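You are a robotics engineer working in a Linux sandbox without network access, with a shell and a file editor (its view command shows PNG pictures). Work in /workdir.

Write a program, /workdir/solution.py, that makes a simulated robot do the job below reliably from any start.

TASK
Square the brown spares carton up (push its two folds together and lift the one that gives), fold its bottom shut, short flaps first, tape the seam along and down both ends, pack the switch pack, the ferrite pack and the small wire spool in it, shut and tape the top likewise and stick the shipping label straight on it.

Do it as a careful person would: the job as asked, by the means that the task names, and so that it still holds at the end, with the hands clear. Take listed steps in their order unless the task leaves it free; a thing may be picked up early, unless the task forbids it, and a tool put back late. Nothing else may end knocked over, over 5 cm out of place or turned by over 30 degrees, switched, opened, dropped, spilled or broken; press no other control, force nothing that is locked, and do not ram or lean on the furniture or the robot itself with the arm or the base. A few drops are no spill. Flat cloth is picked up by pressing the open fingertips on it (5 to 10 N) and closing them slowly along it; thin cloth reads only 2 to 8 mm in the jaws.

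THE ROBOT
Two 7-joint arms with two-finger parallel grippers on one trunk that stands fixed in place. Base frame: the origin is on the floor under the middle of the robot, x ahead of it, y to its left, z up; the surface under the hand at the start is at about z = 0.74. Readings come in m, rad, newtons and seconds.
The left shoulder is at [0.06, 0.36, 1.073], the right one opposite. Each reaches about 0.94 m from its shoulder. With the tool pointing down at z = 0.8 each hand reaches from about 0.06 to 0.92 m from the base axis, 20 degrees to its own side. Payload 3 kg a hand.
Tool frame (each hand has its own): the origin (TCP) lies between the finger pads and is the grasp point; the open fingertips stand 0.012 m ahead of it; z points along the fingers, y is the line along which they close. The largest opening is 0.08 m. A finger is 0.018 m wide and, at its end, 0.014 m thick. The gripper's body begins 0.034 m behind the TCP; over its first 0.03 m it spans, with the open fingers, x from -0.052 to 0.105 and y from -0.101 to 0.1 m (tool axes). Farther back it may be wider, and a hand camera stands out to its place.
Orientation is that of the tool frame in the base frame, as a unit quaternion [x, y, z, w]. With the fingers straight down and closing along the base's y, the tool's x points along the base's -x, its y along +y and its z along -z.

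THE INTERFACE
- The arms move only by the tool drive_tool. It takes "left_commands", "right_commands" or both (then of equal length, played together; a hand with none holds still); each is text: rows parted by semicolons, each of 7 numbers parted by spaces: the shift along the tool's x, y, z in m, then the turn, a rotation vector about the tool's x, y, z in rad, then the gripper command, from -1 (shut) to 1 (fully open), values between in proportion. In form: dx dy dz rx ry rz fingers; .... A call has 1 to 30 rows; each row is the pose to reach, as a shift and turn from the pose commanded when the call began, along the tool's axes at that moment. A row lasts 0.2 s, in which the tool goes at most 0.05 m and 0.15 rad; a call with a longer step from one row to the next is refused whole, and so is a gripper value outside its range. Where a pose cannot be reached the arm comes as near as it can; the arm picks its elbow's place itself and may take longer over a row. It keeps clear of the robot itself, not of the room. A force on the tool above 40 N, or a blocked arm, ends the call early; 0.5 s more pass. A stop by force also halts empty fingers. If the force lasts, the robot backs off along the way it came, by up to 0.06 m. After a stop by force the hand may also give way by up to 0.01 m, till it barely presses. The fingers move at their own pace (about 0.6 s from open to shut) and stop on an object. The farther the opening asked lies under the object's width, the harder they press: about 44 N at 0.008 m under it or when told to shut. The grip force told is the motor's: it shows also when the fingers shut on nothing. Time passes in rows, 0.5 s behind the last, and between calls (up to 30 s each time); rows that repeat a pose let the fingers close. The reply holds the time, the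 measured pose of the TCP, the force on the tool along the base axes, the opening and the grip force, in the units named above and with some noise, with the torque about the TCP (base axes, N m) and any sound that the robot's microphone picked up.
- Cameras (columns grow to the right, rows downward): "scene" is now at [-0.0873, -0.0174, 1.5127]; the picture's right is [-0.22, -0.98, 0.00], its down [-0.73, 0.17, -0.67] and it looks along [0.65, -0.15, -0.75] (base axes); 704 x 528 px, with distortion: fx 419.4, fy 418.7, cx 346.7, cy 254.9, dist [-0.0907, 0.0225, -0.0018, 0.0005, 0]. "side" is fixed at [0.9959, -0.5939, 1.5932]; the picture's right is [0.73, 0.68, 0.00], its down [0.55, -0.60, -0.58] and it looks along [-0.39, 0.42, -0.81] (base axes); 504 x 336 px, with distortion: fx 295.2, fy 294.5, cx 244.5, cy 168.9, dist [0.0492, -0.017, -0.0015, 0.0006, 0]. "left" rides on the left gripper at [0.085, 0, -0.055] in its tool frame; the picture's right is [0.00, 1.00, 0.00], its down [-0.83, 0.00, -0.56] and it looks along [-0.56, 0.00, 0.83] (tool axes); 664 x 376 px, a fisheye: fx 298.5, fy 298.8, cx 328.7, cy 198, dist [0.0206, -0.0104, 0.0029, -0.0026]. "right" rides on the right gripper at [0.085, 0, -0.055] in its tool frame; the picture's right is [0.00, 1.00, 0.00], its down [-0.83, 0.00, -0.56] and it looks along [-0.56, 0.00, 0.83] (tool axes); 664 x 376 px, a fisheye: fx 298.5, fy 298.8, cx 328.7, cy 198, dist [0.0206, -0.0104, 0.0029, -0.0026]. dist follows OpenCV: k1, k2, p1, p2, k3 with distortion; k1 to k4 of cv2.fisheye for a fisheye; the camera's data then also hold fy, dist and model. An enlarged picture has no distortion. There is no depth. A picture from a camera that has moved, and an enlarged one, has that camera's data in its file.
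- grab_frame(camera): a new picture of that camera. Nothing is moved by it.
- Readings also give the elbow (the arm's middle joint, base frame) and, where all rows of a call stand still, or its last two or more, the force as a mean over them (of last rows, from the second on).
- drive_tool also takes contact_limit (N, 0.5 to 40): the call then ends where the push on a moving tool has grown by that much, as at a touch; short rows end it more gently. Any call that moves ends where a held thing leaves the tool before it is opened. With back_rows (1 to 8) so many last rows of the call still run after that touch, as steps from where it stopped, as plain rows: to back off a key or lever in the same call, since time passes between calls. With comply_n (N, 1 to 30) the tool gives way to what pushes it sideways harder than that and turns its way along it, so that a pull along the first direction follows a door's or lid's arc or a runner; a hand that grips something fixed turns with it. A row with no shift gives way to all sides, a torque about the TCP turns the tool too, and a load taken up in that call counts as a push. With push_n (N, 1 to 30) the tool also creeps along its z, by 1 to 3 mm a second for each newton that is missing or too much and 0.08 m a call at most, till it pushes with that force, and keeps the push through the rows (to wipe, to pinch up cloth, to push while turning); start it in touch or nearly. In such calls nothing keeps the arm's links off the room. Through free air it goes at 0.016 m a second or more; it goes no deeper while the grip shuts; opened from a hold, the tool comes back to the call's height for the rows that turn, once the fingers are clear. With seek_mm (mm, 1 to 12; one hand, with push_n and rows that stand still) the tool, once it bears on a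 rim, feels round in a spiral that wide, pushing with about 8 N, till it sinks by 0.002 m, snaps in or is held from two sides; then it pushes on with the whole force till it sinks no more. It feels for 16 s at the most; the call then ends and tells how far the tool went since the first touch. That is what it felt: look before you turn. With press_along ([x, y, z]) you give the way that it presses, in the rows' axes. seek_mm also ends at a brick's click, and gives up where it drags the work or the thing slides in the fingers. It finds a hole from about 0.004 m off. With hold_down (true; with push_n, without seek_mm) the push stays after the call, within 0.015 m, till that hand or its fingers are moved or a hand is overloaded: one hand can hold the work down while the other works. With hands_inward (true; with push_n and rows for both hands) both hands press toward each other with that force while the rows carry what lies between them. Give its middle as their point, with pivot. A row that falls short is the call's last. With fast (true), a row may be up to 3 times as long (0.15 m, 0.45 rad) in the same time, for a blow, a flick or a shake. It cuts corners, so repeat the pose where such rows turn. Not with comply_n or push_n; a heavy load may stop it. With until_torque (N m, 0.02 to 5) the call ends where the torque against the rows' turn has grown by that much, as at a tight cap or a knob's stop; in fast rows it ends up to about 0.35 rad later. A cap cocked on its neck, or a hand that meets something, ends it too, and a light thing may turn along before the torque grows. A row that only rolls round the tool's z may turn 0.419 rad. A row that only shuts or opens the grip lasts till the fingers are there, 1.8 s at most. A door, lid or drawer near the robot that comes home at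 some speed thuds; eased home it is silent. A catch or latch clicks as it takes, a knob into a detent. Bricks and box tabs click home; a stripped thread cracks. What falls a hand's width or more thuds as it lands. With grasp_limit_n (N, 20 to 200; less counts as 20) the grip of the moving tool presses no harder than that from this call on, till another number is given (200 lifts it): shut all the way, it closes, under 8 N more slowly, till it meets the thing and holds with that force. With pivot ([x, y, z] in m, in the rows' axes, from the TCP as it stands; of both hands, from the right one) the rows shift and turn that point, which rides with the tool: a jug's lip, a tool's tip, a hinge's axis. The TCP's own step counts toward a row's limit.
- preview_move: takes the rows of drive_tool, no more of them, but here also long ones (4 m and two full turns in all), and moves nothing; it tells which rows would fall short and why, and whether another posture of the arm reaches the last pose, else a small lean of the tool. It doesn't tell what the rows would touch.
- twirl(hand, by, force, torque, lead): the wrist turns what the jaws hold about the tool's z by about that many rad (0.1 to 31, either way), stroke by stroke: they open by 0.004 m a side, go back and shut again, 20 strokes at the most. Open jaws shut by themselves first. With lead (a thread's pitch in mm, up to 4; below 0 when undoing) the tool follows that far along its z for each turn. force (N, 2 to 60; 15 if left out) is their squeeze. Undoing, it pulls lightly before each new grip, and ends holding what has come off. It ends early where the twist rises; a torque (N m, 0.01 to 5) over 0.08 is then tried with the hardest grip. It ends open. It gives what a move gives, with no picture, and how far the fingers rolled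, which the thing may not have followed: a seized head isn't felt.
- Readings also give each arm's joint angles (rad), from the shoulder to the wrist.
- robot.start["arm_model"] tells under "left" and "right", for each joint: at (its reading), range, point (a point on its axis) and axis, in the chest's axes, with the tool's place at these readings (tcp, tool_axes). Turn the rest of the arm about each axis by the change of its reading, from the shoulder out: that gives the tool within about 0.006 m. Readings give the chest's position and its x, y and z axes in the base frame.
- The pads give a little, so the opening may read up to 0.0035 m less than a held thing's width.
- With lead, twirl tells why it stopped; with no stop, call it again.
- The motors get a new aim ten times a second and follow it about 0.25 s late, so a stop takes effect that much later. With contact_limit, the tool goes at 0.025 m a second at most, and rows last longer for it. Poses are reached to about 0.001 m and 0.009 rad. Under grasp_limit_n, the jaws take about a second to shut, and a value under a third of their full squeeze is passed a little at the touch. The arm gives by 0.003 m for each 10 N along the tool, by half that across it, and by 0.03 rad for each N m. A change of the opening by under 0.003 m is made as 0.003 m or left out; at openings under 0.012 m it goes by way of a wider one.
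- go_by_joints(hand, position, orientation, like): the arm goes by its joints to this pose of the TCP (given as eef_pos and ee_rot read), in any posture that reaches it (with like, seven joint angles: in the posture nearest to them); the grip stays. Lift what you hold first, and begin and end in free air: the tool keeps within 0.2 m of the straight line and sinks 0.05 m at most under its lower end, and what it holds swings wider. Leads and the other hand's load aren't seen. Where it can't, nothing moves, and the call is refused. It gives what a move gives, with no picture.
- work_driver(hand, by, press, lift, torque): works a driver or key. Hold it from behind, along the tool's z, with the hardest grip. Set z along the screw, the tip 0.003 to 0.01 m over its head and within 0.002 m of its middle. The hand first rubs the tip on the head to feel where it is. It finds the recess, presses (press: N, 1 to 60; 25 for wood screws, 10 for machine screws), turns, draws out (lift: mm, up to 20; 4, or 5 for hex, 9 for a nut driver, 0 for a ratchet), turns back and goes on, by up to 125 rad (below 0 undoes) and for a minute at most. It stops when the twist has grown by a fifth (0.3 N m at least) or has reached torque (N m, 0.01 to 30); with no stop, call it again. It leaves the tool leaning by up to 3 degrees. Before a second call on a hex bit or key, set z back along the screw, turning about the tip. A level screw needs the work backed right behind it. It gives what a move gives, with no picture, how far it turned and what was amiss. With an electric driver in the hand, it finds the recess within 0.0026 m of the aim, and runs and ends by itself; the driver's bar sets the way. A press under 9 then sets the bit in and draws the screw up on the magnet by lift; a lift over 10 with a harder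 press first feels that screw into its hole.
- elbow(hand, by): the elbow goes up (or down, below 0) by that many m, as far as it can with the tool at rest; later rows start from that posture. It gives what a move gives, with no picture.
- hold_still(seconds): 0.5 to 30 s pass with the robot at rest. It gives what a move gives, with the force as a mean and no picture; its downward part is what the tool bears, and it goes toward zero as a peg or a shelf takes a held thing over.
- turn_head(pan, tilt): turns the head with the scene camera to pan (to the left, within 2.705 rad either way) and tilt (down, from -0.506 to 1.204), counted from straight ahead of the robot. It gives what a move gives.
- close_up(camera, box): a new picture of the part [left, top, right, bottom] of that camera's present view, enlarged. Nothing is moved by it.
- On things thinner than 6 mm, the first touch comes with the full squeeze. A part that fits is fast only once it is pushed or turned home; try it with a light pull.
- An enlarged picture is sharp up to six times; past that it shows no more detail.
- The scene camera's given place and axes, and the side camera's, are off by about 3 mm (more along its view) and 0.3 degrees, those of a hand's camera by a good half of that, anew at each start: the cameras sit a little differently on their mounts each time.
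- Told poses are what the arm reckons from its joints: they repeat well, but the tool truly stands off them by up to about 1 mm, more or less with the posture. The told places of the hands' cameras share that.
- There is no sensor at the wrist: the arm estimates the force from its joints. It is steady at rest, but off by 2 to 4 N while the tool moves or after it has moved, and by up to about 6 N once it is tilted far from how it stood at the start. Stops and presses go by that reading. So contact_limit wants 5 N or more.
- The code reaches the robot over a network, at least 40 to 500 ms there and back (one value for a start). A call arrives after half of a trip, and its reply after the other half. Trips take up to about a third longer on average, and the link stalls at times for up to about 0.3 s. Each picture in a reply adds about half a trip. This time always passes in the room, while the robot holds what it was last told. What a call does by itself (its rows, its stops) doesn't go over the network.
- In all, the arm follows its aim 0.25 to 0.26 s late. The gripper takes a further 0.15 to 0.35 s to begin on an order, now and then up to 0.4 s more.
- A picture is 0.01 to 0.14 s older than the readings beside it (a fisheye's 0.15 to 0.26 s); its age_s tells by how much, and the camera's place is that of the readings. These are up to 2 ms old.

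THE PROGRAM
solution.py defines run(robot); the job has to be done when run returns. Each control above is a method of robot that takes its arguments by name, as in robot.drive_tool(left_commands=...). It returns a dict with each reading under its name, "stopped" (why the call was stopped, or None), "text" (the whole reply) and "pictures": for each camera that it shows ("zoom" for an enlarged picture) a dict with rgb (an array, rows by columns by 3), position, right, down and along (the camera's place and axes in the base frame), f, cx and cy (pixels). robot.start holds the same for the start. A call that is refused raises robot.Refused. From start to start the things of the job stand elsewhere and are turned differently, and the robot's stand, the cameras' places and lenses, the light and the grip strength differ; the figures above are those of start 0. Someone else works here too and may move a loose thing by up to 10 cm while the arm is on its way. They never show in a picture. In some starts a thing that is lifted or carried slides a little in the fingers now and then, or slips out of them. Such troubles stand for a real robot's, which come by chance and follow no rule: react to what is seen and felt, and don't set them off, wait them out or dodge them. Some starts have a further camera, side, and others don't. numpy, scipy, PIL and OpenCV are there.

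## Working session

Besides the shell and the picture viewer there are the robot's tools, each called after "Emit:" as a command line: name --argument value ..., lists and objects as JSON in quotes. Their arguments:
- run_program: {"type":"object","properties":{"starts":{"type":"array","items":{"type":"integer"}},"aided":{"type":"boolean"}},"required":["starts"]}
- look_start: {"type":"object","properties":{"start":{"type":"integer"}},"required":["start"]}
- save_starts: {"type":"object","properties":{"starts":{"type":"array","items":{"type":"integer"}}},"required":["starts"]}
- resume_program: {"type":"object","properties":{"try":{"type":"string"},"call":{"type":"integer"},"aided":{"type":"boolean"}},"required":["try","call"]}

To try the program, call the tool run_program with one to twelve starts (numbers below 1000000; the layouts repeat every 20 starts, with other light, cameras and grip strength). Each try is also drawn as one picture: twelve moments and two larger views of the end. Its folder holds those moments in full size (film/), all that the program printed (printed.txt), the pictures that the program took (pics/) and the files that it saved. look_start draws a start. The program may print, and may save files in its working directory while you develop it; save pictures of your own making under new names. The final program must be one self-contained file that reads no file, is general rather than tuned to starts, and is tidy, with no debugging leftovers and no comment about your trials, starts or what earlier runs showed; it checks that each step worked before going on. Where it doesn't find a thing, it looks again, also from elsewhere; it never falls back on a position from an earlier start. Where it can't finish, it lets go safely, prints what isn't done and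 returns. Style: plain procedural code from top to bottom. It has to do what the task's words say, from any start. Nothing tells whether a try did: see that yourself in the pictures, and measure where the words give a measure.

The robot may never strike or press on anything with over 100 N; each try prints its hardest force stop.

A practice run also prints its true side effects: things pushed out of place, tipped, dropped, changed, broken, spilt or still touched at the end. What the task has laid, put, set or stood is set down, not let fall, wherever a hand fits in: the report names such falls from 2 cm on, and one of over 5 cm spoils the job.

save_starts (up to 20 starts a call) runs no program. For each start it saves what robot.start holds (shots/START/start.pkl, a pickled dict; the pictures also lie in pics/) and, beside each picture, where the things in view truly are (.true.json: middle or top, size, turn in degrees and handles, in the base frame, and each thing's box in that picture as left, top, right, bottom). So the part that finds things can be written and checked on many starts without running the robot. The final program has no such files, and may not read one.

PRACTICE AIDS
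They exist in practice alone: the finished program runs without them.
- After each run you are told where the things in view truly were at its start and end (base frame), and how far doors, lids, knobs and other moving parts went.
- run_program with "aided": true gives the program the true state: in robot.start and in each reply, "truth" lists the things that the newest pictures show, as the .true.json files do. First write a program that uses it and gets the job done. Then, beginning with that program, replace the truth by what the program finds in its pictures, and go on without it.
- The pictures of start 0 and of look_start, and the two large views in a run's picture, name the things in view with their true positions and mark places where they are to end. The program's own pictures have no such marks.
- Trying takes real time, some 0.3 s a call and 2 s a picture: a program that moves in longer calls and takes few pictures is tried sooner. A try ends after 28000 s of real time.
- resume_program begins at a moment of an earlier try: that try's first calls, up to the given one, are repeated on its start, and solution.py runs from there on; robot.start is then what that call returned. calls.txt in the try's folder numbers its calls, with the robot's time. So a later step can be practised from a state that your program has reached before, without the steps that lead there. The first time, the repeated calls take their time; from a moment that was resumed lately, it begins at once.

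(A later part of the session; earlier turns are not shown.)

```bash
cd /workdir; wc -l dev/p1_motion.py dev/p2_vision.py dev/p3_job.py; cat mk2.sh
```

```text
  398 dev/p1_motion.py
  351 dev/p2_vision.py
  845 dev/p3_job.py
 1594 total
#!/bin/bash
# mk2.sh exp.py ["python tail"]
cd /workdir; cat dev/p1_motion.py dev/p2_vision.py dev/p3_job.py dev/aided.py dev/dbg.py dev/$1 > solution.py
echo "$2" >> solution.py
python3 -c "import ast;ast.parse(open('solution.py').read())"
```

```bash
cd /workdir; cat dev/p1_motion.py
```

```text
"""Sets up, tapes, packs, closes and labels the brown spares carton with two arms."""
import itertools

import cv2
import numpy as np
from scipy.optimize import least_squares
from scipy.spatial.transform import Rotation

X, Y, Z = np.eye(3)
HANDS = ('left', 'right')
SIDE = {'left': 1, 'right': -1}
OTHER = {'left': 'right', 'right': 'left'}
TABLE = 0.74

# The carton, from hinge to hinge; its rim stands high while it rests on its top flaps.
HALF_LENGTH, HALF_WIDTH, FLAP, SKIN = 0.1117, 0.0767, 0.075, 0.00175
HIGH_RIM, LOW_RIM, TALL = 0.167, 0.091, 0.169

state = {}  # the robot, its last reply, and what each hand was last told
room = {}   # where the things of the job were last seen
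lies = {}   # and in which of their forms they lay
box = {}    # the carton's foot point, axes (x along the seam) and rim height


# ---------------------------------------------------------------- geometry

def vec(*values):
    return np.array(values, float)


def unit(v):
    return np.asarray(v, float) / np.linalg.norm(v)


def rot(axis, degrees):
    return Rotation.from_rotvec(unit(axis) * np.radians(degrees)).as_matrix()


def sincos(degrees):
    return np.sin(np.radians(degrees)), np.cos(np.radians(degrees))


def bearing(v):
    return np.degrees(np.arctan2(v[1], v[0]))


def wrap(angle, period=360):
    return (angle + period / 2) % period - period / 2


def tool(fingers, closing):
    z = unit(fingers)
    y = unit(closing - z * (closing @ z))
    return np.stack([np.cross(y, z), y, z], 1)


def lean(camera_side, degrees=0, toward=None):
    """Fingers down with the camera on the given side; the wrist then leans toward a level direction."""
    toward = camera_side if toward is None else toward
    return rot(np.cross(Z, toward), degrees) @ tool(-Z, np.cross(-Z, camera_side))


def turn_between(a, b):
    return cv2.Rodrigues(a.T @ b)[0].ravel()


def mix(a, b, share):
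    return a[0] + (b[0] - a[0]) * share, a[1] @ cv2.Rodrigues(turn_between(a[1], b[1]) * share)[0]


def shifted(pose, by):
    return pose[0] + by, pose[1]


def up(pose, by):
    return shifted(pose, by * Z)


def back(pose, by):
    return shifted(pose, -by * pose[1][:, 2])


def on_box(*point):
    return box['foot'] + box['axes'] @ vec(*point)


def placed(pose):
    return on_box(*pose[0]), box['axes'] @ pose[1]


# ---------------------------------------------------------------- moving the hands

def check(holds, trouble):
    if not holds:
        raise RuntimeError(trouble)


def call(name, **arguments):
    try:
        reply = getattr(state['robot'], name)(**arguments)
    except state['robot'].Refused as refusal:
        raise RuntimeError('a move was refused (%s)' % refusal)
    if 'left_eef_pos' in reply:
        state['reply'] = reply
    return reply


def reading(hand, name):
    return np.array(state['reply'][hand + '_' + name])


def pose_of(hand):
    return reading(hand, 'eef_pos'), Rotation.from_quat(reading(hand, 'ee_rot')).as_matrix()


def force(hand):
    return reading(hand, 'ft_force')


def aim(hand):
    return state['aim'][hand]


def play(paths, grips=None, slack=0.008, **options):
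    """Drives the hands through their poses, one row a pose."""
    state['grip'].update(grips or {})
    count = max(len(path) for path in paths.values())
    for first in range(0, count, 30):
        commands, ends = {}, {}
        for hand, path in paths.items():
            rows = (path + path[-1:] * count)[first:min(count, first + 30)]
            origin, axes = aim(hand)
            commands[hand + '_commands'] = ';'.join(
                ' '.join('%.5f' % v for v in [*axes.T @ (p - origin), *turn_between(axes, r), state['grip'][hand]])
                for p, r in rows)
            ends[hand] = rows[-1]
        reply = call('drive_tool', **commands, **options)
        state['aim'].update(ends)
        state['heard'] += ''.join(line for line in reply['text'].split('\n') if 'heard' in line)
        missed = max(np.linalg.norm(aim(hand)[0] - pose_of(hand)[0]) for hand in paths)
        if reply['stopped'] or ('out of reach' in reply['text'] and missed > slack):
            state['aim'].update({hand: pose_of(hand) for hand in HANDS})
            if reply['stopped'] and 'contact_limit' in options and 'left the tool' not in reply['stopped']:
                return reply
            raise RuntimeError('a move ended early (%s)' % (reply['stopped'] or 'out of reach'))
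    for hand in paths:
        (point, axes), free = pose_of(hand), np.linalg.norm(force(hand)) < 5.5
        if free and np.linalg.norm(turn_between(aim(hand)[1], axes)) > 0.03:
            state['aim'][hand] = point, axes
        elif 'push_n' in options or (free and np.linalg.norm(aim(hand)[0] - point) > 0.0025):
            state['aim'][hand] = point, aim(hand)[1]
    return reply


def legs(goals, step, turn):
    """The hands' ways with equally many poses each, and the number of steps that each leg takes."""
    count = max(len(way) for way in goals.values())
    ways = {hand: way + way[-1:] * (count - len(way)) for hand, way in goals.items()}
    steps = [max(max(np.linalg.norm(way[i + 1][0] - way[i][0]) / step,
                     np.linalg.norm(turn_between(way[i][1], way[i + 1][1])) / turn, 1e-6) for way in ways.values())
             for i in range(count - 1)]
    return ways, np.array(steps)


def go(goals, grips=None, step=0.045, **options):
    """Moves the hands together through their lists of poses, easing in and out."""
    ways, steps = legs({hand: [aim(hand)] + way for hand, way in goals.items()}, step, 0.14 * min(1, step / 0.02) ** 0.5)
    ends = np.r_[0, np.cumsum(steps)]
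    pace = [0.5] + [1.0] * max(0, int(np.ceil(ends[-1] - 1.2))) + [0.5, 0.2]
    marks = np.cumsum(pace) / sum(pace) * ends[-1]
    leg = np.clip(np.searchsorted(ends, marks) - 1, 0, len(steps) - 1)
    return play({hand: [mix(way[i], way[i + 1], (mark - ends[i]) / steps[i]) for i, mark in zip(leg, marks)]
                 for hand, way in ways.items()}, grips, **options)


def move(hand, *poses, grip=None, **options):
    return go({hand: list(poses)}, None if grip is None else {hand: grip}, **options)


def set_grips(grips, **options):
    return play({hand: [aim(hand)] * 2 for hand in grips}, grips, **options)


def downward(hand):
    return [float(v) for v in aim(hand)[1].T @ -Z]


def bear_down(hand, newtons):
    """The hand presses down where it is, and keeps pressing till it is next moved."""
    play({hand: [aim(hand)] * 8}, push_n=newtons, press_along=downward(hand), hold_down=True)


def come_to(hand, pose):
    """Goes the last bit of the way to a thing gently; nothing may be met on it."""
    move(hand, pose, contact_limit=12)
    check(np.linalg.norm(pose_of(hand)[0] - pose[0]) < 0.005, 'the %s hand has met something' % hand)


def take_hold(hand, name, least, most, newtons=200):
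    set_grips({hand: -1}, grasp_limit_n=newtons)
    check(least < reading(hand, 'width') < most, 'the %s is not in the jaws' % name)
    state['held'] = {hand: (name, aim(hand), reading(hand, 'width'))}


def release(hand, opening):
    state['held'].pop(hand, None)
    set_grips({hand: opening})


# ---------------------------------------------------------------- choosing the arms' postures

# Each link's length, offset and twist (modified Denavit-Hartenberg), and its shape as rods with a radius.
LINKS = [(0, 0.333, 0), (0, 0, -1), (0, 0.316, 1), (0.0825, 0, 1), (-0.0825, 0.384, -1), (0, 0, 1), (0.088, 0, 1)]
SENSE = {'left': vec(-1, 1, -1, -1, -1, -1, -1), 'right': vec(1, 1, 1, -1, 1, -1, 1)}
RODS = [(0, (0, 0, -.2), (0, 0, -.05), .075), (1, (0, 0, -.06), (0, 0, .06), .075),
        (2, (0, 0, -.22), (0, 0, -.07), .06), (3, (0, 0, -.06), (0, 0, .06), .06), (4, (0, 0, -.31), (0, 0, -.21), .06),
        (4, (0, .08, -.2), (0, .08, -.06), .028), (4, (0, .04, 0), (0, .08, 0), .048), (5, (0, 0, -.03), (0, 0, .012), .048),
        (6, (0, 0, -.04), (0, 0, .07), .044), (7, (0, -.08, -.07), (0, .08, -.07), .028),
        (7, (-.036, 0, -.068), (.094, 0, -.07), .018)]
BALLS = np.array([(link, *p, radius) for link, a, b, radius in RODS
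                  for p in np.linspace(a, b, 2 + int(np.linalg.norm(np.subtract(a, b)) / 0.04))])


def link_frames(hand, angles):
    """The frames of the seven links and of the tool, for each row of joint angles."""
    angles = angles * SENSE[hand] + vec(0, 0, 0, 0, 0, np.pi, -SIDE[hand] * np.pi / 4)
    frame, frames = np.eye(4), []
    frame[:3, 3] = 0.06, 0.36 * SIDE[hand], 0.74
    for (length, offset, twist), angle in zip(LINKS, angles.T):
        c, s, level = np.cos(angle), np.sin(angle), 1 - abs(twist)
        link = np.zeros((len(angle), 4, 4))
        link[:, 0, 0], link[:, 0, 1], link[:, 1, 0], link[:, 1, 1] = c, -s, s * level, c * level
        link[:, 2, 0], link[:, 2, 1] = s * twist, c * twist
        link[:, :3, 2], link[:, :, 3] = (0, -twist, level), (length, -offset * twist, offset * level, 1)
        frame = frame @ link
        frames.append(frame)
    flange = np.eye(4)
    flange[:3, :3], flange[2, 3] = rot(Z, -135 * SIDE[hand]), 0.207
    return np.stack(frames + [frame @ flange], 1)


def reach(hand, angles, pose, rounds):
    """Takes each posture to the pose by the least joint motion, as the arm does; also gives the miss."""
    for _ in range(rounds):
        frames = link_frames(hand, angles)
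        tcp = frames[:, 7, :3, 3]
        miss = np.c_[pose[0] - tcp, Rotation.from_matrix(pose[1] @ frames[:, 7, :3, :3].transpose(0, 2, 1)).as_rotvec()]
        axes = frames[:, :7, :3, 2] * SENSE[hand][:, None]
        gain = np.concatenate([np.cross(axes, tcp[:, None] - frames[:, :7, :3, 3]), axes], 2)
        change = (gain @ np.linalg.solve(gain.transpose(0, 2, 1) @ gain + 1e-4 * np.eye(6), miss[..., None]))[..., 0]
        angles = angles + change * np.minimum(1, 0.4 / (abs(change).max(1, keepdims=True) + 1e-9))
    return angles, np.linalg.norm(miss[:, :3], axis=1)


def arm_balls(hand, angles):
    frames = link_frames(hand, angles)[:, BALLS[:, 0].astype(int)]
    return (frames[..., :3, :3] @ BALLS[:, 1:4, None])[..., 0] + frames[..., :3, 3]


def room_gap(points):
    """How far the points lie from the things on the table, the carton and the instruction board."""
    local = (points - box['foot']) @ box['axes']
    carton = np.linalg.norm(np.maximum(abs(local) - vec(0.12, 0.12, box['top']), 0), axis=-1)
    board = (room['back'] - points[..., 0]) * 0.94 + (points[..., 2] - TABLE) * 0.34
    return np.minimum(np.minimum(points[..., 2] - TABLE - 0.05, carton), np.maximum(board, points[..., 2] - TABLE - 0.27))


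def lack(value, wanted):
    return (np.maximum(0, wanted - value) / wanted) ** 2


def follow(hand, angles, way):
    """Follows the way from each posture; gives the postures on it and a cost for all that gets tight."""
    limits = state['limits']
    trail, cost = [], np.zeros((5, len(angles)))
    for pose in way:
        before = angles
        angles, miss = reach(hand, angles, pose, 3)
        margin = np.minimum(angles - limits[:, 0], limits[:, 1] - angles).min(1)
        links = abs(BALLS[:, 0] - 3.5) < 2
        gap = (room_gap(arm_balls(hand, angles)[:, links]) - BALLS[links, 4]).min(1)
        awkward = 0.3 * lack(angles[:, 5] + 0.5, 0.8) + lack(angles[:, 3] - 0.47, 0.5) + lack(2.9 - abs(angles[:, 0]), 1)
        cost = np.maximum(cost, [lack(margin, 0.3) + 4 * lack(margin, 0.15), lack(gap, 0.04), awkward,
                                 lack(0.9 - abs(angles - before).max(1), 0.6), np.minimum(miss / 0.002, 10) ** 2])
        trail.append(angles)
    return np.array(trail), cost.sum(0)


def postures(hand, pose):
    """The arm's different postures that reach the pose."""
    seeds = np.array([(-0.8 * roll, 0.2, roll, 2.2, twist, 0.9, spin)
                      for roll in np.linspace(-1.8, 1.8, 10) for twist in (-1.3, 0, 1.3) for spin in (-2.6, -0.8, 1.0)])
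    angles, miss = reach(hand, seeds, pose, 25)
    limits, found = state['limits'], []
    angles[:, 6] = wrap(angles[:, 6] - limits[6].mean(), 2 * np.pi) + limits[6].mean()
    for q in angles[(miss < 0.001) & (np.minimum(angles - limits[:, 0], limits[:, 1] - angles).min(1) > 0.1)]:
        if all(abs(q - other).max() > 0.15 for other in found):
            found.append(q)
    return np.array(found).reshape(-1, 7)


def dense(goals):
    ways, steps = legs(goals, 0.05, 0.2)
    return {hand: way[:1] + [mix(a, b, share) for a, b, n in zip(way, way[1:], np.ceil(steps).astype(int))
                             for share in np.arange(1, n + 1) / n] for hand, way in ways.items()}


def aloft(pose):
    """The pose raised so that the whole hand clears the carton."""
    low = min((pose[1] @ vec(*p))[2] for p in [(0, 0, .012), (.11, 0, -.055), (-.052, 0, -.05), (0, .1, -.034), (0, -.1, -.034)])
    return up(pose, max(0, TABLE + max(box['top'], 0.1) + 0.02 - low - pose[0][2]))


def parked(hand, axes):
    return vec(0.45, 0.36 * SIDE[hand] - 0.06, 1.17), axes


def lookout(hand, *point):
    """A pose from which the hand's camera looks in on the carton, drawn toward the shoulder where that is far."""
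    point, axes = placed((vec(*point), lean(SIDE[hand] * Y)))
    away = point - vec(0.06, 0.36 * SIDE[hand], point[2])
    return point - unit(away) * max(0, np.linalg.norm(away) - 0.68), axes


def crossing(hand, start, goal, paired):
    """The way over the top; hands that go together turn while they are well apart."""
    start, goal = aloft(start), aloft(goal)
    apart = [shifted(pose, max(0, 0.17 - SIDE[hand] * (pose[0] - box['foot'])[1]) * SIDE[hand] * Y) for pose in (start, goal)]
    return [start] + (apart if paired else []) + [goal]


def plan(goals, alone=False):
    """The least cost of following the ways, and for each hand the posture to begin from (None: as it stands)."""
    work, options = dense(goals), {}
    for hand in HANDS:
        now = reading(hand, 'joint angles')[None]
        if hand not in goals:
            options[hand] = [(0, None, now)]
            continue
        entry, rest = work[hand][0], parked(hand, work[hand][0][1])
        options[hand] = []
        for angles, start in ((now, aim(hand)), (postures(hand, rest), rest)):
            if len(angles):
                lead = dense({hand: [start] + crossing(hand, start, entry, len(goals) > 1) + [entry]})[hand]
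                trail, cost = follow(hand, angles, lead + work[hand])
                cost += 0.02 * abs(trail[-1, :, 2]) + (0 if angles is now else 0.1)
                options[hand] += [(cost[i], None if angles is now else angles[i], trail[-len(work[hand]):, i])
                                  for i in np.argsort(cost)[:10]]
    balls = {hand: [arm_balls(hand, trail[::2]) for _, _, trail in options[hand]] for hand in HANDS}
    best = (np.inf, {})
    for (left, a), (right, b) in itertools.product(*(zip(options[hand], balls[hand]) for hand in HANDS)):
        if left[0] + right[0] < best[0]:
            gaps = np.linalg.norm(a[:, :, None] - b[:, None], axis=-1) - BALLS[:, 4] - BALLS[:, 4, None]
            cost = left[0] + right[0] + (0 if alone else 2 * lack(gaps.min(), 0.05))
            if cost < best[0]:
                best = cost, {'left': left[1], 'right': right[1]}
    return best


def easiest(goals_for, choices):
    """The first choice whose ways the arms follow with ease, or else the best of them."""
    costs = {}
    for choice in choices:
        costs[choice] = plan(goals_for(*choice))[0]
        if costs[choice] < 0.5:
            break
    return min(costs, key=costs.get)


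def by_joints(hand, pose, like):
    call('go_by_joints', hand=hand, position=[float(v) for v in pose[0]], like=[float(v) for v in like],
         orientation=[float(v) for v in Rotation.from_matrix(pose[1]).as_quat()])
    state['aim'][hand] = pose


def rise(hands):
    """Takes the hands straight up till they clear the carton, and on toward their own sides."""
    go({hand: [aloft(aim(hand)), mix(aloft(aim(hand)), parked(hand, aim(hand)[1]), 0.7)] for hand in hands}, slack=1)


def bring(goals, grips=None):
    """Brings the hands over the top to the first pose of their ways, in postures that suit the whole ways."""
    starts = plan(goals)[1]
    changed = [hand for hand in goals if starts[hand] is not None]
    if changed:
        rise(goals)
    for hand in changed:
        by_joints(hand, parked(hand, goals[hand][0][1]), starts[hand])
    go({hand: crossing(hand, aim(hand), way[0], len(goals) > 1) + way[:1] for hand, way in goals.items()}, grips, slack=0.03)


def clear_away(*hands):
    """Takes free hands up and out to their sides, where they hide and hinder nothing."""
    for hand in hands:
        aside = vec(0.4, 0.6 * SIDE[hand], 1.15), lean(-X)
        if np.linalg.norm(aim(hand)[0] - aside[0]) > 0.02:
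            rise([hand])
            by_joints(hand, aside, [-0.6, -0.45, 0.0, 2.32, 0.0, 1.27, -0.6])
```

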